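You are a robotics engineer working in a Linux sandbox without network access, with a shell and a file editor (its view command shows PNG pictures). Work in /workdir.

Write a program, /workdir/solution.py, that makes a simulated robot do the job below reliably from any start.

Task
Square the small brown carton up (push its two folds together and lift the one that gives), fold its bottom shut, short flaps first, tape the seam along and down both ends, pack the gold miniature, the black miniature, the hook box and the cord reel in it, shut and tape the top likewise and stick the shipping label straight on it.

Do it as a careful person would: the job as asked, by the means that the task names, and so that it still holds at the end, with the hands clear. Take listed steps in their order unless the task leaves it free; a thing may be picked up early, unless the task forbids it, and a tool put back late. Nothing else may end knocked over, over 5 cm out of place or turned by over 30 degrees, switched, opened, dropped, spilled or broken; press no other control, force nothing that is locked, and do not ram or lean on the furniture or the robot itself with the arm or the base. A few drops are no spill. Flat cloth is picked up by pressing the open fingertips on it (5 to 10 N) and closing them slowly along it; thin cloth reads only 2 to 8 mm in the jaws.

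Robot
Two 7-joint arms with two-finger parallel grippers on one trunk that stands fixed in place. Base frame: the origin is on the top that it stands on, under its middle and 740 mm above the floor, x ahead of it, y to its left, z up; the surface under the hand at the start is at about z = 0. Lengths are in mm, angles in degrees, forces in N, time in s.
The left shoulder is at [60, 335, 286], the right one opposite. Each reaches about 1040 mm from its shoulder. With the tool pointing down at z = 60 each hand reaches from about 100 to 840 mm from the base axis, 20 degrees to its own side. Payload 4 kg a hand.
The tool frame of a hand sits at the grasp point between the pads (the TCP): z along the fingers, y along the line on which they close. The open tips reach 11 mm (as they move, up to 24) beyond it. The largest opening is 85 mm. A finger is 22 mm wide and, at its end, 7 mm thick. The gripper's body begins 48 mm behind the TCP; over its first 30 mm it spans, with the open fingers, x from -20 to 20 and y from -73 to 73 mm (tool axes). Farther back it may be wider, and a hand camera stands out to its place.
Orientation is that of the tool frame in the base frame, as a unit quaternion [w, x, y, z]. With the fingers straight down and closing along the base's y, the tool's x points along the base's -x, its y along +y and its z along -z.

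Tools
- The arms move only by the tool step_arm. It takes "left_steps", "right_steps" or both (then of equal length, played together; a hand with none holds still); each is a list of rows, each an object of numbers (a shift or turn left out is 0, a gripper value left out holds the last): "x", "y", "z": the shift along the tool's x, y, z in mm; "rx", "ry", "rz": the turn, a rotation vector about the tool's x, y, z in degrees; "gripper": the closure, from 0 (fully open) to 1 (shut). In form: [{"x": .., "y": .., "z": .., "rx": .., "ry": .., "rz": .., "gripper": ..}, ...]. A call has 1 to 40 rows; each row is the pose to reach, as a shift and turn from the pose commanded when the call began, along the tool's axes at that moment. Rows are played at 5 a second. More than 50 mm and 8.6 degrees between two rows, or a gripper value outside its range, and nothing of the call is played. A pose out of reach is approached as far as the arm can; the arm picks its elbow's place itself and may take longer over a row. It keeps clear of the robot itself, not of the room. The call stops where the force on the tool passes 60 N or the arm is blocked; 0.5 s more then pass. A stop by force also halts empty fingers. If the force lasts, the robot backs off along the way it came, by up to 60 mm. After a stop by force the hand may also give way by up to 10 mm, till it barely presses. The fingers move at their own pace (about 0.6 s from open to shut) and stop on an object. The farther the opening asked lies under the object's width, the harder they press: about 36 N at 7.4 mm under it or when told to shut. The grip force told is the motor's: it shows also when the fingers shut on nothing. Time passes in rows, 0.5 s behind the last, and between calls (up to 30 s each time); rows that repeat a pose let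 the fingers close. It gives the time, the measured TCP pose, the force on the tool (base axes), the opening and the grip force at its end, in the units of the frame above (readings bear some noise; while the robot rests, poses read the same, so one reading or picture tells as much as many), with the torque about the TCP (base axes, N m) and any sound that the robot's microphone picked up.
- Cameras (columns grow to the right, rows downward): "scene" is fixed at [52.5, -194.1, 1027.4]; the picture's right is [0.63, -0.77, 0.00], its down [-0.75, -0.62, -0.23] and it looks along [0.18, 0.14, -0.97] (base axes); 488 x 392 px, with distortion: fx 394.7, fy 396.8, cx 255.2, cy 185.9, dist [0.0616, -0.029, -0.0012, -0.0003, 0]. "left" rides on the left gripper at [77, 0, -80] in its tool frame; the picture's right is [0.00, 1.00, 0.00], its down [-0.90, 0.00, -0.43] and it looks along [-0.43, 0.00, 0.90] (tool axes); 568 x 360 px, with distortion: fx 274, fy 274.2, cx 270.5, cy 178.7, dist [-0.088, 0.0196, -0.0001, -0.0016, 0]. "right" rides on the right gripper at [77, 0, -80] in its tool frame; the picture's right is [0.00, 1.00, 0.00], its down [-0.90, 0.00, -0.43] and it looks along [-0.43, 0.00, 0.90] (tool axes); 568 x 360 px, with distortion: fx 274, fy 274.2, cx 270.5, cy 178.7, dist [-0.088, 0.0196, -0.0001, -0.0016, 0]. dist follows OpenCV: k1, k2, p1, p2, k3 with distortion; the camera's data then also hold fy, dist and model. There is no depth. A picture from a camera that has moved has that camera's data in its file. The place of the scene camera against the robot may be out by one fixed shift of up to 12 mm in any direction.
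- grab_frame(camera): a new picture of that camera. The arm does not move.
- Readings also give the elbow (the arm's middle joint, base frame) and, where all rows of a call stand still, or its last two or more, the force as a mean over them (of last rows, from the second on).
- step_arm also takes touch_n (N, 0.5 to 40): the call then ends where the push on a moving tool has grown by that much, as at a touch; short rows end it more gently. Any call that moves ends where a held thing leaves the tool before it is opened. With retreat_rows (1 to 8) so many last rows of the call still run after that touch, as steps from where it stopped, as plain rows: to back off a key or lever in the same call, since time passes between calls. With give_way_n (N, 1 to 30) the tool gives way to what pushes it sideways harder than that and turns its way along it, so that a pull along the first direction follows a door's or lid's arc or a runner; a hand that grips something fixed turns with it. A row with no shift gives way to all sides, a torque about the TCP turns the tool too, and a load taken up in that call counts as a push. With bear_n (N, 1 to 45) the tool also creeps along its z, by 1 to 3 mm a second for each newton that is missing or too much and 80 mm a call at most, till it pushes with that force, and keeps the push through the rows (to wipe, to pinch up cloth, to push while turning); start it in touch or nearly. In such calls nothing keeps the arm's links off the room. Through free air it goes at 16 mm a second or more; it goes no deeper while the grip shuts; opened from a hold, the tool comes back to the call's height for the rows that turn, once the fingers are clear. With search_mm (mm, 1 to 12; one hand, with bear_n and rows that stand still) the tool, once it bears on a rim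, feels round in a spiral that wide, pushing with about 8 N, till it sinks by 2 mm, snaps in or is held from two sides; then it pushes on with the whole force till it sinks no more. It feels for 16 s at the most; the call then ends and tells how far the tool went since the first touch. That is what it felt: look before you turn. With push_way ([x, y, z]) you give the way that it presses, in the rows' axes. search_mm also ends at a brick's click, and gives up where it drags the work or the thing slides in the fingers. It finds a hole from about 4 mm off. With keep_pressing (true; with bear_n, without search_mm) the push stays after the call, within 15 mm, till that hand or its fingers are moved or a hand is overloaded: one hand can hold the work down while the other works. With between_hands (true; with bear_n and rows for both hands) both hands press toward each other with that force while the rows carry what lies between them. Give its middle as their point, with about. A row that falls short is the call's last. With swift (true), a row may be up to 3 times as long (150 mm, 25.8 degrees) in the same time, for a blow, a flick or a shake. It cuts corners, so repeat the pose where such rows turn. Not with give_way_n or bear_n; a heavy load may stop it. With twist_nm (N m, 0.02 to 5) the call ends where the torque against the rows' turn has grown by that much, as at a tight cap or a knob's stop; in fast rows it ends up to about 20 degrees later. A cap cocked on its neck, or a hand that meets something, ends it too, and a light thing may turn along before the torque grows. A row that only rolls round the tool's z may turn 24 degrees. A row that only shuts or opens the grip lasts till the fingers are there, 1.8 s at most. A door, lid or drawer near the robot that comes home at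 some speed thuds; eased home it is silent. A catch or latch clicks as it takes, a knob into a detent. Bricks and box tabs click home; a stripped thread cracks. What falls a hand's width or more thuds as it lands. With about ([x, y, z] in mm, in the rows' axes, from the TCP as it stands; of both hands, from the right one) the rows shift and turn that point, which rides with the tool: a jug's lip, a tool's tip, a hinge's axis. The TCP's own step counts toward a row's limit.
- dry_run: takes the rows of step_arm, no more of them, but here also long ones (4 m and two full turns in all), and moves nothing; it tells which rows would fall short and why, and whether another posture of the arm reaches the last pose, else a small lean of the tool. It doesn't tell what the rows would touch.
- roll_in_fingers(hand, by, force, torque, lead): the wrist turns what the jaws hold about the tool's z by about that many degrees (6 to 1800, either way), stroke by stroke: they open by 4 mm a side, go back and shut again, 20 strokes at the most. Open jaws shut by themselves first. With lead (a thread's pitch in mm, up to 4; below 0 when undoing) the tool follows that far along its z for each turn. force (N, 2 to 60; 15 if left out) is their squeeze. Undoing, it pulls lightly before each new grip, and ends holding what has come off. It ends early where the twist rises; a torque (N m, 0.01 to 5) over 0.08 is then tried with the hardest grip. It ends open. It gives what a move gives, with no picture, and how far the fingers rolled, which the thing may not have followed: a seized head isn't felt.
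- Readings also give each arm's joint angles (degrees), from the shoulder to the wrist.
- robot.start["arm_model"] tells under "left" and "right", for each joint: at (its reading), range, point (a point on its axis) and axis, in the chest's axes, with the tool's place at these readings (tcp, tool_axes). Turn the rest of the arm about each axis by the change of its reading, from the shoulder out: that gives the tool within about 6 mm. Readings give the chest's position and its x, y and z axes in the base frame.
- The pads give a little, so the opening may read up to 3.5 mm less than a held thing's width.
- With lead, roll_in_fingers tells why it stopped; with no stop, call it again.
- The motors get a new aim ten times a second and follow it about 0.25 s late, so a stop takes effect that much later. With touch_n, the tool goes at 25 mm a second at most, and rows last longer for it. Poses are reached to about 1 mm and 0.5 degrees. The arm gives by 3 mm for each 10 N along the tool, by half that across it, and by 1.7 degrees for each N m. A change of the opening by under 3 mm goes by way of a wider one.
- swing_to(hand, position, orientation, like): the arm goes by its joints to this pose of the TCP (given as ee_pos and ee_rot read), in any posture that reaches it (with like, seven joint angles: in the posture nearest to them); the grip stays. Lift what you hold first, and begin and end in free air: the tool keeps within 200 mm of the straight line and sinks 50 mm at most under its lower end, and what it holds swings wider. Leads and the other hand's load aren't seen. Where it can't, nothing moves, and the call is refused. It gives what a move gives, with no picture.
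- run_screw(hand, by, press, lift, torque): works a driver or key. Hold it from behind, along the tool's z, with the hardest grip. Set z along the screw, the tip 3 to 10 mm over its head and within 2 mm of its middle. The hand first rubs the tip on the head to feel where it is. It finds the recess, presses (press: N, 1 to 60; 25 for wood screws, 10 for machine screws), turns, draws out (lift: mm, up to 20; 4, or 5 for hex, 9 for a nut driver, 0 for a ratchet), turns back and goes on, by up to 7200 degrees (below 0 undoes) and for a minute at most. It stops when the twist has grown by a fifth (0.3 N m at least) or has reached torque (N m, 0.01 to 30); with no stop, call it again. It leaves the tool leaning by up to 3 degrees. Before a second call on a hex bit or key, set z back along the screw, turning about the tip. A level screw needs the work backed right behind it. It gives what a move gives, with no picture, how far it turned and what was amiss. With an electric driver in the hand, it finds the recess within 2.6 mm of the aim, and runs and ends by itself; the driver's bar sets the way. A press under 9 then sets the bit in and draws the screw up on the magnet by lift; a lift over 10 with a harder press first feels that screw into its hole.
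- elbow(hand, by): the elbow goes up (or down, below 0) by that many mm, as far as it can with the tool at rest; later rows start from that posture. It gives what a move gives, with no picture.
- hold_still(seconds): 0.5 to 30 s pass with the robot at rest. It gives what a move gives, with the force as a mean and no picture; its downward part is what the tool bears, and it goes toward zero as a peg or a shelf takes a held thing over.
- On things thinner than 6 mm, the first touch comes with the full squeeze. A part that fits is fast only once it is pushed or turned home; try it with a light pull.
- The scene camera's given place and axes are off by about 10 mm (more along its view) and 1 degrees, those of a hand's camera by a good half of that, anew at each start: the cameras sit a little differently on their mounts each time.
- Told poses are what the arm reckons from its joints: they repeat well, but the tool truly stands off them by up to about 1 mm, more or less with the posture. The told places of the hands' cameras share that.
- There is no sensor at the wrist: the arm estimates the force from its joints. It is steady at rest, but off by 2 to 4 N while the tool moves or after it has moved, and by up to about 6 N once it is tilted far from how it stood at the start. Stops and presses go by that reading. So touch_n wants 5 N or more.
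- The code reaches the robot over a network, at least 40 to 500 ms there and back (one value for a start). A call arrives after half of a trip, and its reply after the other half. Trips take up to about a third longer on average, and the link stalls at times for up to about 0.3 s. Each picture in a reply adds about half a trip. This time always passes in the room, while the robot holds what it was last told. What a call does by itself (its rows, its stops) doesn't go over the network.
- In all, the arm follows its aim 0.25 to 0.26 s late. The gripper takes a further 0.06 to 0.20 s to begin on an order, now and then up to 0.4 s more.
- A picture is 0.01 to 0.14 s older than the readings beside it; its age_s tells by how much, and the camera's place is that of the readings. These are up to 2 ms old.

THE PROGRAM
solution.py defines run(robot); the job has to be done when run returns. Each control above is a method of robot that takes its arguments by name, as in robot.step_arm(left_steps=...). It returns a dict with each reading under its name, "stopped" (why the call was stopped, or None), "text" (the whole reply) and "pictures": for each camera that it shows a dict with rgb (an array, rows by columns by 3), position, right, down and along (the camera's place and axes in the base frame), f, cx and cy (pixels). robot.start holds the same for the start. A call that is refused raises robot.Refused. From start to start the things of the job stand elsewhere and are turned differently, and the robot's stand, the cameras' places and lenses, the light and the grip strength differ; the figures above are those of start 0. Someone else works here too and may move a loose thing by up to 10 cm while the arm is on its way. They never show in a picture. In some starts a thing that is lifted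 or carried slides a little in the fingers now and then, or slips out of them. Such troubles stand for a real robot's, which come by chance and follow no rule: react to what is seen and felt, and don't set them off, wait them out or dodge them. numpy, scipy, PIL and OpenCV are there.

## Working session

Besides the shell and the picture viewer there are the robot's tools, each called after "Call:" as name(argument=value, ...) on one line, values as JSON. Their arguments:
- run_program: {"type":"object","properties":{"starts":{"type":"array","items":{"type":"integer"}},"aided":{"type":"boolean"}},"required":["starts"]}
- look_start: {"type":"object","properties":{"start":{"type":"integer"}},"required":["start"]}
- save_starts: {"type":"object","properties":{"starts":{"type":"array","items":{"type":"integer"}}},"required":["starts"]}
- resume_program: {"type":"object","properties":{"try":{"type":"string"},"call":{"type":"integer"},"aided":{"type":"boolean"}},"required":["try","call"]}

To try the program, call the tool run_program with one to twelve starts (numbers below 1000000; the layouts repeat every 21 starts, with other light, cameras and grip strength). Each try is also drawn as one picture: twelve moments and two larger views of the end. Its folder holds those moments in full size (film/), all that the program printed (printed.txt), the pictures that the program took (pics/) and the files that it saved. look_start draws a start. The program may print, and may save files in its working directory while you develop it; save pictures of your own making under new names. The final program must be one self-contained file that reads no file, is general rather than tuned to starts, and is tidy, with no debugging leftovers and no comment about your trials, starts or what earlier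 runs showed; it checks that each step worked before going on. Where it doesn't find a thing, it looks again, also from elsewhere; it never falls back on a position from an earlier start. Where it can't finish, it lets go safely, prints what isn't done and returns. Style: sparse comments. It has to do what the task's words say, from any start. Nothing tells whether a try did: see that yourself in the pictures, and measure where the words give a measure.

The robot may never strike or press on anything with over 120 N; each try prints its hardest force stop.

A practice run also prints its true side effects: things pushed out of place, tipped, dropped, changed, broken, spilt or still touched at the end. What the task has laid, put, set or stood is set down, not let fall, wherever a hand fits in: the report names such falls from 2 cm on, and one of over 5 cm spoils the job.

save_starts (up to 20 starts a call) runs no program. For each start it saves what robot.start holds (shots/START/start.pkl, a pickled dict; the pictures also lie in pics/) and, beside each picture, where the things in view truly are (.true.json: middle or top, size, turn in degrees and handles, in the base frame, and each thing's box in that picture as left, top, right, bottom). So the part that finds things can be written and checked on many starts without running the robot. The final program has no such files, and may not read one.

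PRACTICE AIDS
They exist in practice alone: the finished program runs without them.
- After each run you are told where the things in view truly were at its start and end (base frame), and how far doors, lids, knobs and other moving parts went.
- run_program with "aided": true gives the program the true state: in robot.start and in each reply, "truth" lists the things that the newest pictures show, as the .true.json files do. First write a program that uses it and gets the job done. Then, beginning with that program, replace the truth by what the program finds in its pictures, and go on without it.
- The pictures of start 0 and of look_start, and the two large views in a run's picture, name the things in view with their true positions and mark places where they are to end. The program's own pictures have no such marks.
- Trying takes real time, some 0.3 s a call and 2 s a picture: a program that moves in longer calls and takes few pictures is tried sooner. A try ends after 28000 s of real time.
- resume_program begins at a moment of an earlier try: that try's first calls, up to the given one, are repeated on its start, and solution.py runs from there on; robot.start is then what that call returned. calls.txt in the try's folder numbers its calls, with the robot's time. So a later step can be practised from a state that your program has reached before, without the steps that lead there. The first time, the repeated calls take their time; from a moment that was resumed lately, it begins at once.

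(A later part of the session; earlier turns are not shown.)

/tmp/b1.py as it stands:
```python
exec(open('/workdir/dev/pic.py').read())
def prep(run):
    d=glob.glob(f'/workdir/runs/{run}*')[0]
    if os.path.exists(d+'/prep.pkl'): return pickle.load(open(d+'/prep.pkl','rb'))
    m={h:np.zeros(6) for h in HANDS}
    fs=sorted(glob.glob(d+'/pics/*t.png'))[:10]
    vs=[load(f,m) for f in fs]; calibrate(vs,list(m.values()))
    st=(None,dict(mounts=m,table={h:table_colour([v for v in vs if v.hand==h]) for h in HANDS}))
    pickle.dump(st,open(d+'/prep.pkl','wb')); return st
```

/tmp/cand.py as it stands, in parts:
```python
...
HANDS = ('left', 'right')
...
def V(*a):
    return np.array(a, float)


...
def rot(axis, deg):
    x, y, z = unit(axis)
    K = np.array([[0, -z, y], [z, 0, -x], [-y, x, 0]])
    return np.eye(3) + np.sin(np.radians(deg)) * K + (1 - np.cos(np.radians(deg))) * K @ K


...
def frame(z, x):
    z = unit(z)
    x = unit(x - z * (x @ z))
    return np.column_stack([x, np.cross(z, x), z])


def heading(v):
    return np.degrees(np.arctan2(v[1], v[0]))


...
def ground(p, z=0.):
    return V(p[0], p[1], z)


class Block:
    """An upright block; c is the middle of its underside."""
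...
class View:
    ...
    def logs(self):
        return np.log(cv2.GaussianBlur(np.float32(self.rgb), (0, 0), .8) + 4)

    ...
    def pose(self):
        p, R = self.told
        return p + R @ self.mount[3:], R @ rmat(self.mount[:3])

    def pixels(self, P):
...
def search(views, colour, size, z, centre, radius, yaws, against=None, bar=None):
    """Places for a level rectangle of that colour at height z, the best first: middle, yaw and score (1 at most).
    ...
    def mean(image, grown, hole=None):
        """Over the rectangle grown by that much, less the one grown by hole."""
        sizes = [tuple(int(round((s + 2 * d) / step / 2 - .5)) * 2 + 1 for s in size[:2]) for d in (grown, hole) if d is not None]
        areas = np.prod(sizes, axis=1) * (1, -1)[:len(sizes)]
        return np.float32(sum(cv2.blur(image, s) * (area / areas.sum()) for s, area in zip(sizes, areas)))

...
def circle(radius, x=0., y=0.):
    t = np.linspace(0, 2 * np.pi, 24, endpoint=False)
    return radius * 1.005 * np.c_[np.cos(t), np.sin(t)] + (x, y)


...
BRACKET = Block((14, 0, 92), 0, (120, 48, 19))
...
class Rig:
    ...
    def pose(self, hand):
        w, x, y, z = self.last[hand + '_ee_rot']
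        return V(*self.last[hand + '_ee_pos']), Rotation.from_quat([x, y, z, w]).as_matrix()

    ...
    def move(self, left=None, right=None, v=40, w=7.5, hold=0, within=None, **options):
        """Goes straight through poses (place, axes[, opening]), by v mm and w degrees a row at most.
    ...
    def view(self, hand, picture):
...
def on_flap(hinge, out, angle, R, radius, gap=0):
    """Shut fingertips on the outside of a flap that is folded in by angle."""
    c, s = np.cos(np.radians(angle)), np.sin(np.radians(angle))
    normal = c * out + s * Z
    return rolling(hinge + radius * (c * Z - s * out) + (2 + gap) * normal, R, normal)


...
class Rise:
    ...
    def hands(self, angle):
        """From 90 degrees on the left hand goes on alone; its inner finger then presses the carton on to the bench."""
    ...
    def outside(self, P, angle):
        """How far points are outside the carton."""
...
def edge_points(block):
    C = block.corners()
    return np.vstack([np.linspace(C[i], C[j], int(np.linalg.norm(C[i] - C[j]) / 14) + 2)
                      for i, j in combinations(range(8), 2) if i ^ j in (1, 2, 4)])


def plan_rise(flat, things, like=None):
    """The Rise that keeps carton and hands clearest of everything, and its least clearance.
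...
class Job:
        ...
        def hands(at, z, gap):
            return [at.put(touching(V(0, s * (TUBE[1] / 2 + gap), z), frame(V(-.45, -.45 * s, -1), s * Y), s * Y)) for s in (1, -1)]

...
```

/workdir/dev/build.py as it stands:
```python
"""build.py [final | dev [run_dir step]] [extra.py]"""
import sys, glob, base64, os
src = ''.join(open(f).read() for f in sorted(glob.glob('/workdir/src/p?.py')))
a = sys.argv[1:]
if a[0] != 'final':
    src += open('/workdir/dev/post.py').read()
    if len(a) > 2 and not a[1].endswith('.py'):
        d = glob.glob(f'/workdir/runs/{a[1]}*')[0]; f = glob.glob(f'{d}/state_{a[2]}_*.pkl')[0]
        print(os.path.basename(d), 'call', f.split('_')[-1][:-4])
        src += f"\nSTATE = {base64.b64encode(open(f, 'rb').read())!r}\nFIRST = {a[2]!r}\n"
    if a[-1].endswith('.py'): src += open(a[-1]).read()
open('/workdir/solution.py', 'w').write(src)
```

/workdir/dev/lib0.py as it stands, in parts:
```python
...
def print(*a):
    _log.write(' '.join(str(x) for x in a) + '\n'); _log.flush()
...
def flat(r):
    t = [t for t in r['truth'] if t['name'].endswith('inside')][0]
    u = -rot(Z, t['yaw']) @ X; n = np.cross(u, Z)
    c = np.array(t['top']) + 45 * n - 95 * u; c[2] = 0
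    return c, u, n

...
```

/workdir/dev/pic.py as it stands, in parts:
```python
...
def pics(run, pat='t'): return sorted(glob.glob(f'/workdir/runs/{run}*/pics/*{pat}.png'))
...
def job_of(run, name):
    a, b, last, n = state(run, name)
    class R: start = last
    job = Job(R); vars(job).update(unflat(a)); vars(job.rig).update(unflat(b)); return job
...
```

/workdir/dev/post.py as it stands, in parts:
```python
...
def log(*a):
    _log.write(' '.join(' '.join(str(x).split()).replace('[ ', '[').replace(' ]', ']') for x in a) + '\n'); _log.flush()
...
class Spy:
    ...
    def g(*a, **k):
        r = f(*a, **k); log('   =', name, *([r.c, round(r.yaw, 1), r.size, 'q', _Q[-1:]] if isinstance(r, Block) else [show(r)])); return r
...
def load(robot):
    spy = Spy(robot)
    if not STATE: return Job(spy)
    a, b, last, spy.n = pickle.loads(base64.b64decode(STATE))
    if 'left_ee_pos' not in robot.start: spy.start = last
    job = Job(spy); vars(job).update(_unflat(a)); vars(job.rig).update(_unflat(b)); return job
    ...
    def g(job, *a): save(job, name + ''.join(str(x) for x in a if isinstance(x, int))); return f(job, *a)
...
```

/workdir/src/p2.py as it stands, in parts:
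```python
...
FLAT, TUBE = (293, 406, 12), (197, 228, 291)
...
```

View /tmp/a.png

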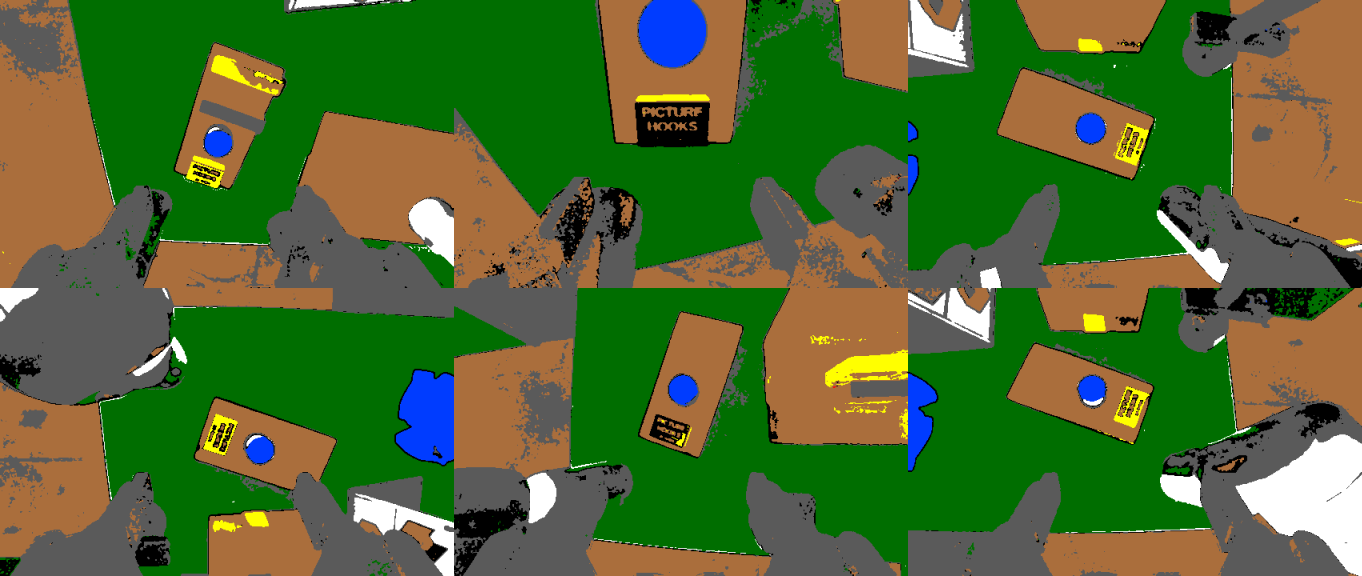

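```bash
cd /workdir; ls shots | head -30 | tr '\n' ' '; nproc; python3 - <<'E'
import json,glob
f=glob.glob('/workdir/shots/0/**/*scene*.true.json',recursive=True)[0]; d=json.load(open(f)); print(f, type(d), [x for x in (d if isinstance(d,list) else d['things']) if 'hook' in x['name']])
E
cat > /tmp/e2.py <<'E'
exec(open('/tmp/b1.py').read())
from multiprocessing import Pool
def truth(lay):
    T={}
    for f in glob.glob(f'/workdir/shots/{lay}/**/*.true.json',recursive=True):
        d=json.load(open(f))
        for x in (d if isinstance(d,list) else d['things']):
            if 'centre' in x and 'yaw' in x: T[x['name']]=x
    return T
def one(d):
    run=os.path.basename(d); T=truth(int(run.split('start')[1])%21)
    try: st=prep(run)
    except Exception as e: return []
    if 'hook box' not in T: return []
    c,yaw=V(*T['hook box']['centre']),T['hook box']['yaw']; out=[]
    for k,f in enumerate(pics(run)):
        v=load(f,st[1]['mounts']); close=np.linalg.norm((v.tool[0]-c)[:2])<50 and v.tool[0][2]<170
        if not(k<6 and v.hand=='left' or close): continue
        v=view(f,st); L=v.logs()-np.float32(st[1]['table'][v.hand]); g=v.maps['table']>.5
        light=L[...,1]-(np.median(L[...,1][g]) if g.mean()>.05 else 0)
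        out.append((run,f,close,c,yaw,np.float16(np.dstack([*v.tint,light])),v.maps['yellow']>.5,v.hidden,
            v.pixels(ground(c,37)+np.stack(np.meshgrid(np.linspace(-30,30,20),np.linspace(-18,18,12),[0]),-1)[:,:,0]@rot(Z,yaw).T)))
    return out
if __name__=='__main__':
    cv2.setNumThreads(1)
    R=sum(Pool(3).map(one,sorted(glob.glob('/workdir/runs/06[678]_*')+glob.glob('/workdir/runs/07[012]_*'))),[])
    pickle.dump(R,open('/tmp/hook.pkl','wb')); print(len(R))
E
nohup python3 /tmp/e2.py > /tmp/e2.out 2>&1 &
echo "LAST = 4" > /tmp/x4.py; python3 dev/build.py dev /tmp/x4.py
```

```text
0 1 10 11 12 13 14 15 16 17 18 19 2 3 4 5 6 7 8 9 2
/workdir/shots/0/pics/000_scene.true.json <class 'dict'> [{'name': 'hook box', 'centre': [257.0, 192.0, 24.0], 'size': [70.0, 45.0, 26.0], 'yaw': 89.0, 'tilt': 0, 'foot_top_z': [11.0, 37.0], 'box': [179, 112, 211, 144]}]
```

Call:
run_program(starts=[126,129], aided=true)

```text
start 126: the program ran to its end; ended at 498 s after 193 calls; force stops 0; side effects: none; picture: runs/073_start126/film.png
truly, at the start (base frame, mm): gold miniature middle [44.0, 195.0, 51.0], turned 89.0 degrees; small brown carton inside top [88.0, -98.0, 99.0], turned -98.0 degrees; black miniature middle [109.0, 194.0, 51.0], turned 89.0 degrees; hook box middle [257.0, 192.0, 24.0], turned 89.0 degrees; cord reel middle [178.0, 193.0, 30.0], turned 89.0 degrees; shipping label middle [313.0, -312.0, 75.0], turned -86.0 degrees; carton leaflet middle [583.0, -137.0, 133.0], turned -88.0 degrees; label feeder middle [338.0, -310.0, 38.0], turned -86.0 degrees; small brown carton left top flap middle [229.0, -102.0, 9.0], turned to 0.0 degrees (shut 90.0, open 0.0); small brown carton front top flap middle [230.0, -117.0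, 2.0], turned to 0.0 degrees (shut 90.0, open 0.0); blue team shirt middle [654.0, 221.0, 31.0], its own corners (two of the hem, then the upper outer ends) [[686.0, 232.0, 9.0], [660.0, 239.0, 1.0], [596.0, 307.0, 1.0], [681.0, 121.0, 2.0]], the middle of its top edge [610.0, 204.0, 2.0], 21% lying open; small brown carton back top flap middle [205.0, -306.0, 12.0], turned to 0.0 degrees (shut 90.0, open 0.0); order board middle [154.0, 194.0, 6.0], turned 89.0 degrees; small brown carton left wall middle [134.0, -89.0, 9.0], turned to 2.0 degrees (shut 90.0, open 0.0)
truly, at the end (base frame, mm): small brown carton middle [328.0, -99.0, 147.0], turned 89.0 degrees; gold miniature middle [44.0, 195.0, 51.0], turned 89.0 degrees; small brown carton inside top [232.0, -98.0, 191.0], turned 89.0 degrees; black miniature middle [110.0, 198.0, 51.0], turned 91.0 degrees; hook box middle [257.0, 192.0, 24.0], turned 89.0 degrees; cord reel middle [178.0, 193.0, 30.0], turned 89.0 degrees; shipping label middle [313.0, -312.0, 75.0], turned -86.0 degrees; small brown carton left bottom flap middle [232.0, -158.0, 193.0], turned to 90.0 degrees (shut 90.0, open 0.0); small brown carton right bottom flap middle [231.0, -31.0, 193.0], turned to 90.0 degrees (shut 90.0, open 0.0); small brown carton left wall middle [230.0, -207.0, 147.0], turned to 88.0 degrees (shut 90.0, open 0.0); small brown carton front bottom flap middle [280.0, -99.0, 197.0], turned to 90.2 degrees (shut 90.0, open 0.0); small brown carton right wall middle [233.0, 17.0, 147.0], turned to 88.0 degrees (shut 90.0, open 0.0); small brown carton back bottom flap middle [183.0, -91.0, 197.0], turned to 90.2 degrees (shut 90.0, open 0.0); small brown carton back wall middle [135.0, -90.0, 147.0], turned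 to 92.0 degrees (shut 90.0, open 0.0); small brown carton right top flap middle [233.0, 17.0, 52.0], turned to 0.2 degrees (shut 90.0, open 0.0); small brown carton left top flap middle [230.0, -207.0, 52.0], turned to 0.1 degrees (shut 90.0, open 0.0)
truly, parts that move: small brown carton left top flap turns from 90 (shut) to 0 (open) degrees: 0 at the start, 0 to 0.1 on the way, 0.1 at the end; small brown carton front top flap turns from 90 (shut) to 0 (open) degrees: 0 at the start, -0.1 to 7.9 on the way, 1.6 at the end; small brown carton back top flap turns from 90 (shut) to 0 (open) degrees: 0 at the start, -0.2 to 8.4 on the way, -0.2 at the end; small brown carton left wall turns from 90 (shut) to 0 (open) degrees: 2 at the start, 2 to 132.8 on the way, 88 at the end; small brown carton back wall turns from 90 (shut) to 0 (open) degrees: 178 at the start, 47.2 to 178 on the way, 92 at the end; small brown carton back bottom flap turns from 90 (shut) to 0 (open) degrees: 0 at the start, -1.1 to 90.2 on the way, 90.2 at the end; small brown carton left bottom flap turns from 90 (shut) to 0 (open) degrees: 0 at the start, 0 to 94.1 on the way, 90 at the end; small brown carton front bottom flap turns from 90 (shut) to 0 (open) degrees: 0 at the start, -4.7 to 90.2 on the way, 90.2 at the end

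start 129: the program ran to its end; ended at 580 s after 222 calls; force stops 0; side effects: parcel board was pushed out of place; picture: runs/073_start129/film.png
truly, at the start (base frame, mm): small brown carton middle [164.0, -89.0, 2.0], turned -121.0 degrees; gold miniature middle [233.0, 102.0, 51.0], turned -180.0 degrees; small brown carton inside top [126.0, -66.0, 99.0], turned -121.0 degrees; black miniature middle [232.0, 167.0, 51.0], turned -180.0 degrees; hook box middle [231.0, 315.0, 24.0], turned -180.0 degrees; cord reel middle [232.0, 236.0, 30.0], turned -180.0 degrees; shipping label middle [323.0, -329.0, 75.0], turned -88.0 degrees; carton leaflet middle [575.0, -177.0, 133.0], turned -82.0 degrees; label feeder middle [349.0, -328.0, 38.0], turned -88.0 degrees; small brown carton left top flap middle [253.0, -125.0, 9.0], turned to 0.0 degrees (shut 90.0, open 0.0); small brown carton front top flap middle [249.0, -140.0, 2.0], turned to 0.0 degrees (shut 90.0, open 0.0); small brown carton left wall middle [172.0, -76.0, 9.0], turned to 2.0 degrees (shut 90.0, open 0.0); order board middle [232.0, 212.0, 6.0], turned -180.0 degrees; blue team shirt middle [654.0, 221.0, 31.0], its own corners (two of the hem, then the upper outer ends) [[686.0, 232.0, 9.0], [660.0, 239.0, 1.0], [596.0, 307.0, 1.0], [681.0, 121.0, 2.0]], the middle of its top edge [610.0, 204.0, 2.0], 21% lying open
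truly, at the end (base frame, mm): small brown carton middle [336.0, -104.0, 147.0], turned 89.0 degrees; gold miniature middle [238.0, 207.0, 51.0], turned 175.0 degrees; small brown carton inside top [240.0, -102.0, 191.0], turned 89.0 degrees; black miniature middle [243.0, 272.0, 51.0], turned 175.0 degrees; hook box middle [255.0, 419.0, 24.0], turned 175.0 degrees; cord reel middle [249.0, 340.0, 30.0], turned 175.0 degrees; shipping label middle [323.0, -329.0, 75.0], turned -88.0 degrees; small brown carton left bottom flap middle [240.0, -162.0, 193.0], turned to 90.0 degrees (shut 90.0, open 0.0); small brown carton right bottom flap middle [240.0, -35.0, 193.0], turned to 90.0 degrees (shut 90.0, open 0.0); small brown carton left wall middle [237.0, -210.0, 147.0], turned to 88.0 degrees (shut 90.0, open 0.0); small brown carton front bottom flap middle [288.0, -103.0, 197.0], turned to 90.2 degrees (shut 90.0, open 0.0); small brown carton right wall middle [242.0, 13.0, 147.0], turned to 88.0 degrees (shut 90.0, open 0.0); small brown carton back bottom flap middle [191.0, -94.0, 197.0], turned to 90.2 degrees (shut 90.0, open 0.0); small brown carton back wall middle [143.0, -93.0, 147.0], turned to 92.0 degrees (shut 90.0, open 0.0); small brown carton right top flap middle [242.0, 13.0, 52.0], turned to 0.3 degrees (shut 90.0, open 0.0); small brown carton left top flap middle [237.0, -210.0, 52.0], turned to 0.0 degrees (shut 90.0, open 0.0)
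truly, parts that move: small brown carton left top flap turns from 90 (shut) to 0 (open) degrees: 0 at the start, 0 to 0 on the way, 0 at the end; small brown carton front top flap turns from 90 (shut) to 0 (open) degrees: 0 at the start, -0.2 to 6.4 on the way, 1.9 at the end; small brown carton left wall turns from 90 (shut) to 0 (open) degrees: 2 at the start, 2 to 133.2 on the way, 88 at the end; small brown carton back top flap turns from 90 (shut) to 0 (open) degrees: 0 at the start, -1 to 6.7 on the way, -1 at the end; small brown carton back wall turns from 90 (shut) to 0 (open) degrees: 178 at the start, 46.8 to 178 on the way, 92 at the end; small brown carton left bottom flap turns from 90 (shut) to 0 (open) degrees: 0 at the start, 0 to 94.1 on the way, 90 at the end; small brown carton front bottom flap turns from 90 (shut) to 0 (open) degrees: 0 at the start, -4.6 to 90.2 on the way, 90.2 at the end; small brown carton right top flap turns from 90 (shut) to 0 (open) degrees: -0 at the start, -0 to 0.4 on the way, 0.3 at the end
the carton isn't between the hands
```

```bash
cd /workdir; cp /tmp/solution_068.py solution.py; cat /tmp/e2.out; awk '/== 1/{f=1} /== 2/{f=0} f' runs/073_start129/log.txt | cut -c1-200 | grep -v "picture\|travel\|note\|hover_over" | head -64
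```

```text
352
== 1 square the carton up
= plan_rise [108. -190.5 -1.5] [187.2 -159.1 -18.9] 5.5
= find_flat [111.6 -171.8 0.] -32.2 [293. 406. 12.] q [0.54]
35 103s slide:1272 l [154 -172 36] d [-0.2 -0.2 0.5] F [-2 1 0] w 85.2
36 105s slide:1273 l [153 -174 23] d [-1.2 -1.7 6.2] F [-3 3 12] w 85.9
38 STOP stopped in row 19 (left hand): the held thing left the tool; the commanded pose is now the measured one ('l', [141.6, -171.5, 35.8], [-1.4, -1.2, 0.1]) ('r', [300.1, -399.7, 329.7], [-0.2, -0.
39 120s slide:1279 l [143 -170 118] d [-0.4 1.5 -2.7] F [-1 1 0] w 85.2
39 120s slide:1279 r [300 -400 330] d [0.1 0.3 -0.3] F [0 0 0] w 85.2
T W=2 body[126,-90,2]/-105/0 in[83,-79,99]/-105
39 120s slide:1279 l [143 -170 118] d [-0.4 1.5 -2.7] F [-1 1 0] w 85.2
T W=2 in[83,-79,99]/-105
= find_flat [101.5 -182.8 0.] -14.5 [293. 406. 12.] q [0.71]
= find_flat [99.9 -183.9 0.] -15.9 [293. 406. 12.] q [0.64]
49 133s slide:1272 l [140 -172 36] d [0.1 -0.1 -0.1] F [-1 1 0] w 85.2
50 135s slide:1273 l [140 -174 23] d [-0.6 -1.6 6.] F [-1 4 11] w 85.9
51 141s slide:1279 l [144 -171 121] d [0.2 0.3 0.2] F [-1 1 -1] w 85.2
T W=2 in[70,-88,99]/-96
= find_flat [103.8 -188.7 0.] -5.8 [293. 406. 12.] q [0.73]
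= plan_rise [103.8 -188.7 -5.8] [186.5 -158.8 -19.1] 5.5
T W=2 body[114,-93,2]/-96/0 in[70,-88,99]/-96
= find_flat [106.4 -185.9 0.] -8.0 [293. 406. 12.] q [0.62]
62 163s lift_fold:1298 l [146 8 49] d [0.6 0. -0.3] F [-2 0 0] w 45.1
62 163s lift_fold:1298 r [127 -416 44] d [-0.4 0.7 0.1] F [2 0 0] w 0.0
63 164s lift_fold:1299 l [146 8 37] d [-0.1 0.2 -0.3] F [-2 0 1] w 45.1
63 164s lift_fold:1299 r [127 -416 24] d [-0.1 0.1 0.3] F [0 0 0] w 0.0
64 166s lift_fold:1301 TOUCH l [146 7 29] d [0. 0. 0.] F [-1 0 1] w 45.1
65 167s lift_fold:1305 l [147 7 30] d [0.7 -0.1 -0.3] F [-2 1 -1] w 45.1
65 167s lift_fold:1305 r [127 -408 24] d [-0.4 0.2 -0.1] F [2 0 -1] w 0.0
66 170s lift_fold:1306 TOUCH l [144 -6 29] d [0. 0. 0.] F [-1 2 -1] w 45.6
T W=2 body[113,-96,2]/-96/0 in[69,-91,99]/-96
67 172s lift_fold:1310 l [143 -3 29] d [-0.5 11.6 -0.7] F [0 19 4] w 48.0
67 172s lift_fold:1310 r [130 -405 24] d [0.9 -6.2 0.6] F [0 -25 4] w 0.0
T W=2 body[113,-92,2]/-95/0 in[69,-88,99]/-95
68 173s lift_fold:1311 l [143 -2 57] d [-1. 11. -3.8] F [0 19 -4] w 48.0
68 173s lift_fold:1311 r [130 -404 23] d [1.3 -5. -0.5] F [0 -21 -1] w 0.0
T W=5 body[113,-90,18]/-95/6 in[64,-95,112]/-95
69 181s square:1327 l [316 46 198] d [0.3 1.4 -0.2] F [-1 -2 0] w 45.1
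69 181s square:1327 r [170 -243 26] d [0.2 0.3 -0.8] F [0 -2 -2] w 0.0
T black miniature[243,272,51]/175/0 body[155,78,3]/-93/0 cord reel[249,340,30]/175/0 gold miniature[238,207,51]/175/0 hook box[255,419,24]/175/0 in[110,80,99]/-93
70 183s draw_back:1126 l [323 59 335] d [0.8 2.7 0.2] F [0 0 0] w 45.1
T body[155,78,2]/-93/0 in[110,80,99]/-93
71 187s draw_back:1126 r [192 -264 335] d [-0.2 0.2 0.4] F [1 0 -1] w 0.0
T W=2 body[155,78,2]/-93/0 in[110,80,99]/-93
73 194s measure_flat:1248 l [206 -12 293] d [0.2 0.4 -0.] F [1 1 1] w 85.2
T W=2 in[110,80,99]/-93
76 199s measure_flat:1248 r [239 -330 293] d [0.1 -0.5 -0.] F [1 0 0] w 85.2
= find_flat None
T W=2 in[110,80,99]/-93 order board[248,317,6]/175/0
= find_flat [148.4 -16.8 0.] -2.8 [293. 406. 12.] q [0.14]
= plan_rise [158. -180.6 -18.9] [190.1 -157.3 -17.4] 5.5
T W=2 in[110,80,99]/-93
= find_flat [147.3 -17.8 0.] -3.2 [293. 406. 12.] q [0.47]
89 236s slide:1272 l [184 2 36] d [-0. 0.7 -0.2] F [-1 0 1] w 85.2
90 238s slide:1273 l [185 -1 23] d [0.4 -2. 6.2] F [0 2 14] w 85.9
91 245s slide:1279 l [197 -173 121] d [-0.2 0.4 0.4] F [-2 0 -1] w 85.2
T W=2 in[150,-80,99]/-109
= find_flat [160.5 -185.1 0.] -19.1 [293. 406. 12.] q [0.61]
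= plan_rise [160.5 -185.1 -19.1] [189.9 -157.5 -17.5] 5.5
T W=2 body[192,-95,2]/-109/0 in[150,-80,99]/-109
= find_flat [159. -184.6 0.] -19.3 [293. 406. 12.] q [0.54]
102 266s lift_fold:1298 l [263 -9 50] d [-0.7 0.6 -0.1] F [0 2 0] w 45.1
102 266s lift_fold:1298 r [131 -412 45] d [-0.1 0.1 0.5] F [1 -1 -1] w 0.0
103 268s lift_fold:1299 l [263 -9 38] d [0.1 0.2 -0.1] F [0 2 1] w 45.1
103 268s lift_fold:1299 r [131 -412 24] d [0.4 0.3 0.2] F [1 -2 0] w 0.0
```

```bash
cd /workdir; awk '/== 2/{f=1} /grasp_gun/{f=0} f' runs/073_start126/log.txt | cut -c1-200 | grep -v "picture\|note" | tail -48; grep -n "" runs/073_start126/calls.txt | sed -n 108,136p | tr '\n' ';'
```

```text
103 266s carry:1395 l [323 -100 280] d [-0.3 0.1 -0.1] F [-2 2 2] w 42.0
103 266s carry:1395 r [133 -100 280] d [-0.2 -0.5 0.1] F [-1 0 1] w 42.0
T W=89 body[325,-101,147]/90/90 in[229,-101,191]/90
104 267s carry:1396 l [323 -100 345] d [-0.3 0.3 -0.1] F [-2 4 1] w 42.0
104 267s carry:1396 r [133 -101 345] d [-0.3 -0.7 0.2] F [0 0 1] w 42.0
106 276s view_box:1224 travel l [363 69 324] d [-0.4 -0.1 0.5] F [-1 2 1] w 42.0 q [26 26 2 77 -22 98 -115]
107 278s view_box:1224 l [363 69 324] d [-0.2 -0.1 0.4] F [-2 2 0] w 84.8
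110 286s view_box:1224 travel r [363 -269 324] d [-0.1 -0.1 0.2] F [1 1 0] w 42.0 q [1 20 2 86 -12 102 -92]
111 288s view_box:1224 r [363 -269 324] d [-0.1 -0.2 0.2] F [1 1 0] w 85.1
= find_box [227.9 -98.1 0.] 0.1 [197. 228. 291.] q [0.61]
== 3 shut and tape the bottom
113 290s fold_short_flaps:1424 travel l [258 60 359] d [0.1 -0.3 -0.3] F [-1 1 2] w 84.8 q [24 -4 0 110 -35 74 -106]
114 292s fold_short_flaps:1424 travel r [258 -257 360] d [-0.1 -0.3 0.2] F [1 -1 0] w 85.1 q [-19 -5 1 111 -26 95 -71]
115 294s fold_short_flaps:1425 l [258 61 359] d [-0. 0.3 -0.2] F [0 3 2] w 0.0
115 294s fold_short_flaps:1425 r [258 -257 359] d [0.1 -0.4 0.1] F [1 0 1] w 0.0
116 296s fold_short_flaps:1426 l [258 56 279] d [-0.3 0.1 0.] F [0 5 3] w 0.0
116 296s fold_short_flaps:1426 r [258 -251 279] d [-0.4 0.5 -0.2] F [0 -1 1] w 0.0
117 302s fold_short_flaps:1427 l [258 -33 223] d [0.2 -0.9 1.8] F [-2 3 6] w 0.0
117 302s fold_short_flaps:1427 r [259 -164 223] d [0.7 0.4 1.8] F [0 2 6] w 0.0
T W=89 body[327,-99,146]/90/90 fB=-5 in[230,-99,191]/90 lB=87 rB=87
118 304s fold_short_flaps:1428 l [258 -8 360] d [0.3 0.3 0.2] F [-2 2 3] w 0.0
T W=89 body[326,-99,146]/90/90 fB=-5 in[229,-99,191]/90 lB=88 rB=44
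120 308s fold_short_flaps:1429 travel l [212 -68 341] d [0.6 -0.1 -0.3] F [-2 1 2] w 0.0 q [75 14 -1 85 10 79 -78]
121 310s fold_short_flaps:1430 l [212 -68 272] d [-0.3 0.4 -0.1] F [-1 1 1] w 85.1
122 314s fold_short_flaps:1431 l [212 -89 202] d [0.2 -1.7 2.8] F [-1 -1 6] w 85.7
T W=89 body[327,-99,146]/90/90 fB=-4 in[230,-99,191]/90 lB=93 rB=94
123 316s fold_short_flaps:1432 r [288 -234 371] d [-0.1 -0.5 0.] F [0 1 0] w 0.0
T W=89 body[327,-99,146]/90/90 in[230,-99,191]/90 lB=94 rB=94
124 318s fold_long_flaps:1449 travel r [367 -176 352] d [0.1 -0.1 0.1] F [1 0 1] w 0.0 q [19 22 0 76 -9 107 -110]
125 320s fold_long_flaps:1450 r [365 -176 278] d [-0.3 -0.3 -0.6] F [1 2 0] w 0.0
126 325s fold_long_flaps:1451 r [279 -176 223] d [-1.9 0.3 2.7] F [-4 0 6] w 0.0
T W=89 bT=3 body[321,-100,146]/89/90 fB=86 in[224,-98,191]/89 lB=94 rB=95
127 327s fold_long_flaps:1453 l [212 -78 342] d [-0.1 0.1 0.8] F [-2 2 1] w 85.1
T W=89 body[322,-100,146]/89/90 fB=86 in[225,-98,191]/89 lB=90 rB=90
128 330s fold_long_flaps:1456 l [91 -172 289] d [-0.5 0.1 -0.3] F [-1 3 2] w 0.0
T W=89 body[322,-100,146]/89/90 fB=87 in[225,-98,191]/89 lB=90 rB=90
129 335s fold_long_flaps:1457 l [188 -171 232] d [1.9 -1.7 5.2] F [0 0 9] w 0.0
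T W=89 bB=81 body[335,-100,146]/89/90 fB=88 fT=7 in[238,-98,191]/89 lB=90 rB=90
130 339s fold_long_flaps:1458 l [230 -151 215] d [-0.6 -1. 3.5] F [-4 0 8] w 85.1
T W=88 bB=87 body[336,-100,146]/89/90 fB=89 fT=8 in[240,-98,191]/89 lB=90 rB=90
131 341s fold_long_flaps:1459 r [331 -256 355] d [0. 0.1 0.9] F [1 0 -1] w 0.0
T W=88 bB=87 body[336,-100,146]/89/90 fB=88 in[240,-98,191]/89 lB=90 rB=90
132 343s view_box:1224 travel r [363 -267 324] d [-0.4 -0.2 0.1] F [0 1 0] w 0.0 q [1 20 1 86 -12 101 -92]
133 344s view_box:1224 r [363 -267 324] d [-0.4 -0.4 0.1] F [1 1 1] w 85.1
135 349s view_top:1229 travel r [263 -265 384] d [-0.3 0.5 -0.3] F [0 0 0] w 85.1 q [-14 7 3 101 -24 109 -155]
T W=88 bB=87 body[337,-100,146]/89/90 fB=88 in[240,-98,191]/89 lB=90 rB=90
= find_box [239.5 -94. 0.] -1.0 [197. 228. 199.] q [0.53]
137 359s park:1118 travel r [300 -400 330] d [0. 0. -0.2] F [0 -1 -1] w 85.1 q [-17 -8 0 110 0 78 17]
108:108 278.1 s grab_frame;109:109 281.8 s swing_to;110:110 285.9 s swing_to;111:111 287.5 s step_arm;112:112 287.7 s grab_frame;113:113 290.4 s swing_to;114:114 292.4 s swing_to;115:115 294.4 s step_arm;116:116 296.1 s step_arm;117:117 301.6 s step_arm;118:118 304.0 s step_arm;119:119 307.1 s swing_to;120:120 308.3 s swing_to;121:121 310.0 s step_arm;122:122 314.1 s step_arm;123:123 315.8 s step_arm;124:124 318.2 s swing_to;125:125 319.9 s step_arm;126:126 325.3 s step_arm;127:127 327.4 s step_arm;128:128 330.0 s step_arm;129:129 335.2 s step_arm;130:130 339.3 s step_arm;131:131 341.1 s step_arm;132:132 342.6 s swing_to;133:133 344.5 s step_arm;134:134 344.6 s grab_frame;135:135 348.9 s swing_to;136:136 349.1 s grab_frame;
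```

```bash
cd /workdir; cat > /tmp/x126.py <<'E'
def custom(job, rig):
    top = 199
    rig.last = rig.robot.r.start; rig.aim = {h: rig.pose(h) for h in HANDS}
    log(rig.last['left_ee_pos'], rig.last['right_ee_pos'], rig.last['right_force'])
    R = frame(V(.34, -.34, -.87), Z)
    def near(angle, gap=0): return on_flap(V(-95, -80, top), -X, angle, R, 62, gap)
    p, Q = rig.pose('left'); yaw = heading((Q @ R.T)[:, 0]); box = Block(ground(p - rot(Z, yaw) @ near(0, 20)[0]), yaw, TUBE)
    log('box', box.c, box.yaw)
    for k in (0, 10, 20, 30, 40, 50, 60):
        rig.move([near(a) for a in range(max(k - 5, 0), k + 1, 5)], within=box, v=8); log('R', rig.pose('right')[0], rig.last['right_force'])
E
python3 dev/build.py dev 073_start126 3 /tmp/x126.py; python3 - <<'E'
import glob,re
for f in sorted(glob.glob('/workdir/runs/06[69]*/log.txt')+glob.glob('/workdir/runs/07*/log.txt')):
    L=open(f).read().split('\n'); out=[]
    idx=[i for i,l in enumerate(L) if 'fold_long_flaps' in l]
    if not idx: continue
    for l in L[idx[0]:idx[0]+16]:
        m=re.search(r' in\[(\d+),(-?\d+)',l)
        if m and l.strip().startswith('T'): out.append(m[1])
        m=re.search(r'fold_long_flaps:\d+ r \[2[5-9]\d.*F (\[.*\])',l)
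        if m: out.append(m[1])
    sq=[re.search(r'd (\[.*?\])',l)[1] for l in L if re.search(r' square:\d+ ',l)][:2]
    print(f.split('/')[-2],*out[:7],'|',*sq)
E
```

```text
073_start126 call 112
066_start42 232 [-2 3 5] 226 227 227 237 238 | [3.7 3. 1.4] [-2.1 -1.3 -0.1]
066_start43 231 [-4 1 7] 225 226 226 240 241 | [2.9 2.9 3.] [-1.8 -0.3 0.1]
066_start45 [-2 0 9] 231 232 245 247 247 | [4.5 2.2 2.8] [-1.9 -0.9 0.2]
066_start46 243 [-3 0 10] 239 240 254 256 256 | [3.4 1.6 3.1] [-1.9 -1.1 0.2]
066_start49 243 [-1 0 5] 239 239 250 251 252 | [2.2 2.7 2.6] [-1.2 -1.6 0.4]
066_start51 [0 -2 4] 238 239 239 251 252 252 | [1.3 2.8 3.7] [-0.5 -1.5 0.2]
066_start52 232 [-1 -1 6] 228 229 239 241 241 | [3.9 2.7 1.5] [-1.3 -1.1 -0.1]
066_start53 241 [-2 1 7] 239 240 251 252 252 | [4.1 2.1 2.] [-1.5 -0.7 -0.4]
066_start55 [-3 1 8] 238 239 239 254 255 255 | [2.4 4.3 1.8] [-0.4 -0.7 -0.]
066_start58 [-2 2 4] 240 241 257 259 259 | [3.9 3. 2.6] [-0.9 -1.1 -0.]
066_start59 234 [-1 2 7] 230 230 242 244 244 | [2.6 2.1 2.1] [-2.2 -0.9 -0.4]
070_start102 [-2 3 7] 240 240 240 251 253 253 | [3.7 3.2 2.1] [-2.4 -0.9 -0.3]
070_start103 [-1 3 6] 239 239 251 253 253 | [3.4 3. 1.1] [-0.8 -1.5 0.1]
070_start104 [-1 0 6] 221 222 235 236 236 | [2.4 4.1 1.6] [-2.7 -1.1 -0.5]
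070_start105 [-4 1 5] 225 225 226 236 238 238 | [3. 3.2 1.8] [-2.1 -0.6 -0.8]
070_start106 229 [-2 1 8] 224 225 235 237 237 | [2. 2.8 2.5] [-1.8 -0.8 -0.1]
070_start107 [0 5 10] 229 229 239 241 241 | [3.4 4.4 2.2] [-2.8 -0.7 -0.4]
070_start109 247 [-1 -1 6] 240 240 252 253 253 | [2.8 2.7 1.3] [-2.3 -1.3 -0.1]
070_start110 [0 1 4] 239 240 240 255 256 257 | [3. 3.4 1.5] [-1.7 -1.5 -0.7]
070_start111 229 [-2 1 7] 224 225 225 238 240 | [1.8 2.5 2.5] [-1.9 -1.6 0.]
071_start102 [-1 3 6] 240 240 253 255 255 | [2.4 3.2 2.6] [-1.2 -0.9 -0.3]
071_start103 245 [0 2 4] 241 241 241 252 254 | [2.3 2.6 2.] [-1.3 -1.3 -0.4]
071_start104 [-5 2 6] 224 225 225 235 237 237 | [3.3 3.3 0.8] [-2.8 -1.2 -0.7]
071_start106 [-1 -2 6] 224 225 225 239 241 241 | [3.2 2.2 2.8] [-2.2 -1.5 0.7]
071_start108 237 [-1 0 10] 231 232 232 243 244 | [4.6 3.2 2.] [-1.8 -1. 0.5]
071_start109 243 [-1 0 5] 238 239 251 252 252 | [3. 4.2 1.5] [-2.3 -2. -0.2]
073_start126 [-4 0 6] 224 225 225 238 240 240 | [3.3 3.9 1.2] [-3.8 -0.4 0.1]
073_start129 [1 1 6] 234 234 244 246 246 | [0.3 1.4 -0.2] [0.2 0.3 -0.8]
```

Call:
resume_program(try="072_start126", call=128, aided=true)

```text
start 126: the program ran to its end; ended at 332 s after 7 calls; force stops 0; side effects: parcel back bottom is still touched; parcel front bottom is still touched; picture: runs/074_start126/film.png
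truly, at the start (base frame, mm): gold miniature middle [44.0, 195.0, 51.0], turned 89.0 degrees; small brown carton inside top [88.0, -98.0, 99.0], turned -98.0 degrees; black miniature middle [109.0, 194.0, 51.0], turned 89.0 degrees; hook box middle [257.0, 192.0, 24.0], turned 89.0 degrees; cord reel middle [178.0, 193.0, 30.0], turned 89.0 degrees; shipping label middle [313.0, -312.0, 75.0], turned -86.0 degrees; carton leaflet middle [583.0, -137.0, 133.0], turned -88.0 degrees; label feeder middle [338.0, -310.0, 38.0], turned -86.0 degrees; small brown carton left top flap middle [229.0, -102.0, 9.0], turned to 0.0 degrees (shut 90.0, open 0.0); small brown carton front top flap middle [230.0, -117.0, 2.0], turned to 0.0 degrees (shut 90.0, open 0.0); blue team shirt middle [654.0, 221.0, 31.0], its own corners (two of the hem, then the upper outer ends) [[686.0, 232.0, 9.0], [660.0, 239.0, 1.0], [596.0, 307.0, 1.0], [681.0, 121.0, 2.0]], the middle of its top edge [610.0, 204.0, 2.0], 21% lying open; small brown carton back top flap middle [205.0, -306.0, 12.0], turned to 0.0 degrees (shut 90.0, open 0.0); order board middle [154.0, 194.0, 6.0], turned 89.0 degrees; small brown carton left wall middle [134.0, -89.0, 9.0], turned to 2.0 degrees (shut 90.0, open 0.0)
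truly, at the end (base frame, mm): small brown carton middle [337.0, -97.0, 146.0], turned 90.0 degrees; small brown carton inside top [241.0, -97.0, 191.0], turned 90.0 degrees; black miniature middle [109.0, 194.0, 51.0], turned 89.0 degrees; hook box middle [257.0, 192.0, 24.0], turned 89.0 degrees; cord reel middle [178.0, 193.0, 30.0], turned 89.0 degrees; shipping label middle [313.0, -312.0, 75.0], turned -86.0 degrees; small brown carton left bottom flap middle [242.0, -157.0, 193.0], turned to 89.7 degrees (shut 90.0, open 0.0); small brown carton front bottom flap middle [289.0, -97.0, 198.0], turned to 88.5 degrees (shut 90.0, open 0.0); small brown carton back bottom flap middle [179.0, -91.0, 230.0], turned to 46.8 degrees (shut 90.0, open 0.0); small brown carton left wall middle [240.0, -206.0, 146.0], turned to 88.1 degrees (shut 90.0, open 0.0); small brown carton back wall middle [144.0, -91.0, 146.0], turned to 91.9 degrees (shut 90.0, open 0.0); small brown carton right bottom flap middle [239.0, -30.0, 193.0], turned to 89.6 degrees (shut 90.0, open 0.0); small brown carton left top flap middle [240.0, -205.0, 51.0], turned to 0.1 degrees (shut 90.0, open 0.0); small brown carton front top flap middle [331.0, -97.0, 47.0], turned to 7.5 degrees (shut 90.0, open 0.0); small brown carton right wall middle [240.0, 18.0, 146.0], turned to 88.1 degrees (shut 90.0, open 0.0); label feeder middle [338.0, -310.0, 38.0], turned -86.0 degrees
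truly, parts that move: small brown carton left top flap turns from 90 (shut) to 0 (open) degrees: 0 at the start, 0 to 0.1 on the way, 0.1 at the end; small brown carton front top flap turns from 90 (shut) to 0 (open) degrees: 0 at the start, -0.8 to 7.7 on the way, 7.5 at the end; small brown carton back top flap turns from 90 (shut) to 0 (open) degrees: 0 at the start, -1.6 to 7.5 on the way, -1.3 at the end; small brown carton left wall turns from 90 (shut) to 0 (open) degrees: 2 at the start, 2 to 135 on the way, 88.1 at the end; small brown carton back wall turns from 90 (shut) to 0 (open) degrees: 178 at the start, 45 to 178 on the way, 91.9 at the end; small brown carton back bottom flap turns from 90 (shut) to 0 (open) degrees: 0 at the start, -0.6 to 46.8 on the way, 46.8 at the end; small brown carton left bottom flap turns from 90 (shut) to 0 (open) degrees: 0 at the start, 0 to 93.9 on the way, 89.7 at the end; small brown carton front bottom flap turns from 90 (shut) to 0 (open) degrees: 0 at the start, -5 to 88.5 on the way, 88.5 at the end
```

```bash
cd /workdir; cp /tmp/solution_068.py solution.py; cut -c1-220 runs/074_start126/log.txt
```

```text
T W=88 black miniature[109,194,51]/89/0 carton leaflet[583,-137,133]/-88/0 cord reel[178,193,30]/89/0 fB=87 gold miniature[44,195,51]/89/0 hook box[257,192,24]/89/0 in[226,-97,191]/90 lB=90 label feeder[338,-310,38]/-86/
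[91.3, -169.4, 289.2] [281.1, -173.8, 222.1] [0.9, 0.2, 6.9]
box [228.5 -95.7 0.] -0.20382386679112982
113 325s  l [112 -170 289] d [0.2 -0. 0.2] F [-1 2 2] w 0.0
T W=88 fB=88 in[227,-97,191]/90 lB=90
R [281.4 -173.8 222.1] [0.8, 0.1, 6.3]
114 326s  l [123 -169 288] d [-0.9 -1. -0.] F [-4 1 4] w 0.0
T W=88 bB=9 fB=88 in[228,-97,191]/90 lB=90
R [282.3 -173.7 221.9] [3.0, -0.1, 4.9]
115 328s  l [136 -168 287] d [-1.3 -0.6 1.4] F [-4 2 5] w 0.0
T W=88 bB=12 fB=88 fT=5 in[236,-97,191]/90 lB=90
R [282.2 -173.4 221.5] [2.8, 1.4, 4.5]
116 329s  l [147 -169 284] d [-1.6 -1. 3.4] F [-6 3 7] w 0.0
T W=88 bB=17 fB=88 fT=8 in[241,-97,191]/90 lB=90
R [282.1 -173.4 221.4] [2.8, 1.7, 3.8]
117 330s  l [159 -168 277] d [-1.3 -1.1 3.7] F [-5 4 8] w 0.0
T W=88 bB=27 fB=88 fT=8 in[241,-97,191]/90 lB=90
R [282.4 -173.4 221.2] [2.4, 1.5, 3.7]
118 331s  l [169 -169 268] d [-0.3 -1.5 3.9] F [-3 3 8] w 0.0
T W=88 bB=38 fB=88 fT=8 in[241,-97,191]/90 lB=90
R [282.2 -173.4 221.2] [1.9, 1.8, 4.1]
119 332s  l [176 -168 260] d [0. -1.1 4.3] F [-2 3 7] w 0.0
T W=88 bB=47 fB=88 fT=8 in[241,-97,191]/90 lB=90
R [281.9 -173.4 221.2] [1.4, 1.7, 4.1]
```

```bash
cd /workdir; cat > /tmp/e3.py <<'E'
exec(open('/workdir/dev/pic.py').read())
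for run in ('073_start129','071_start108'):
    job=job_of(run,'1'); t=time.time()
    r,room=plan_rise(job.flat,job.rig.things); print(run,job.flat.c,job.flat.yaw,r.knots.ravel(),r.x[12:],room,time.time()-t)
    if '129' in run:
        r,room=plan_rise(Block((103.8,-188.7,0),-5.8,FLAT),job.rig.things,r); print(r.knots.ravel(),room)
        B=edge_points(BRACKET)
        for a in (0,8,14,20,26,33,41,50): print(a,r.outside(B,a).min().round(1),r.outside(np.c_[circle(52),np.full(24,20)],a).min().round(1),r.hands(a)[0][0],r.hands(a)[1][0])
E
python3 /tmp/e3.py; grep -h -A2 "lift_fold:13[01][01] r" runs/071_*/log.txt runs/073*/log.txt | grep -o "W=[0-9]* body[^ ]*" | tr '\n' ';'; grep -h "lift_fold:1311 l\|lift_fold:1310 l" runs/071_*/log.txt | cut -c1-90
```

```text
073_start129 [ 113.9 -170.9    0. ] -31.185813768687865 [ 108.  -190.5   -1.5  186.3 -142.   -23.5  202.9 -101.2  -30.1  187.2 -159.1  -18.9] [34.5 27.7 -0.9  0.  -0.5  0.4 -0.9  0.5 18. ] 5.5 15.407219171524048
[ 103.8 -188.7   -5.8  184.2 -146.2  -23.6  201.9 -102.6  -31.   186.5 -158.8  -19.1] 5.5
0 86.0 14.0 [143.8 -13.6  29.6] [ 128.9 -399.1   23.9]
8 51.4 -0.6 [144.  -11.6  60.2] [ 128.9 -398.9   23.9]
14 28.8 6.3 [189.3  -0.6  82.8] [ 134.3 -383.9   23.9]
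20 6.8 9.5 [234.2   7.7 104.8] [ 141.  -363.8   23.9]
26 4.0 29.4 [278.2  13.5 125.7] [ 150.2 -339.    23.9]
33 5.5 30.5 [289.5  23.1 148.6] [ 153.3 -313.8   24.4]
41 5.8 30.1 [302.3  33.8 172.7] [ 158.7 -282.3   25.4]
50 4.1 27.6 [316.5  45.4 196.3] [ 168.4 -243.9   26.6]
071_start108 [ 113.8 -172.7    0. ] -30.828559607981745 [ 154.4 -185.8  -17.5  184.  -146.7  -23.2  202.9 -100.   -28.9  189.2 -160.3  -17.6] [39.7 27.6 -0.9  0.  -0.5  0.4 -0.9  0.6 18. ] 5.5 15.049065589904785
W=2 body[197,-62,2]/-100/0;W=9 body[196,-60,16]/-100/7;W=2 body[169,-80,2]/-98/0;W=6 body[169,-78,17]/-98/6;W=2 body[155,-61,2]/-97/0;W=6 body[154,-59,17]/-97/6;W=2 body[174,-49,2]/-99/0;W=6 body[175,-47,18]/-99/6;W=2 body[187,-94,2]/-112/0;W=10 body[188,-93,17]/-111/8;W=2 body[152,-63,2]/-92/0;W=6 body[152,-61,17]/-92/6;W=2 body[162,-57,2]/-101/0;W=6 body[162,-55,19]/-101/6;W=2 body[113,-92,2]/-95/0;W=5 body[113,-90,18]/-95/6;W=2 body[194,-94,2]/-109/0;W=9 body[194,-92,16]/-109/7;52 134s lift_fold:1310 l [249 21 29] d [1.5 10.5 -0.3] F [4 22 6] w 48.1
53 136s lift_fold:1311 l [249 22 58] d [0.7 9.6 -2.7] F [2 19 1] w 48.1
65 148s lift_fold:1310 l [202 8 29] d [0.5 10.4 -0.5] F [2 19 8] w 47.9
66 150s lift_fold:1311 l [201 8 57] d [-0.4 9.4 -3.5] F [0 17 -1] w 47.5
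54 135s lift_fold:1310 l [188 27 30] d [-0.4 10.8 -0.1] F [3 22 6] w 48.4
55 137s lift_fold:1311 l [188 28 57] d [-1.3 10.2 -3.7] F [1 18 -2] w 48.0
52 122s lift_fold:1310 l [206 38 28] d [0.5 11.3 -1.2] F [1 23 6] w 49.0
53 124s lift_fold:1311 l [206 39 57] d [-0.1 10. -2.9] F [1 21 0] w 48.6
65 158s lift_fold:1310 l [254 -24 29] d [4.9 10.2 -0.3] F [6 20 3] w 49.9
66 160s lift_fold:1311 l [254 -23 58] d [4.2 9.1 -1.2] F [5 16 0] w 49.1
52 144s lift_fold:1310 l [190 27 28] d [-0.3 11.9 -1.] F [0 21 5] w 49.3
53 146s lift_fold:1311 l [189 28 56] d [-0.9 11.1 -4.] F [1 20 1] w 48.7
```

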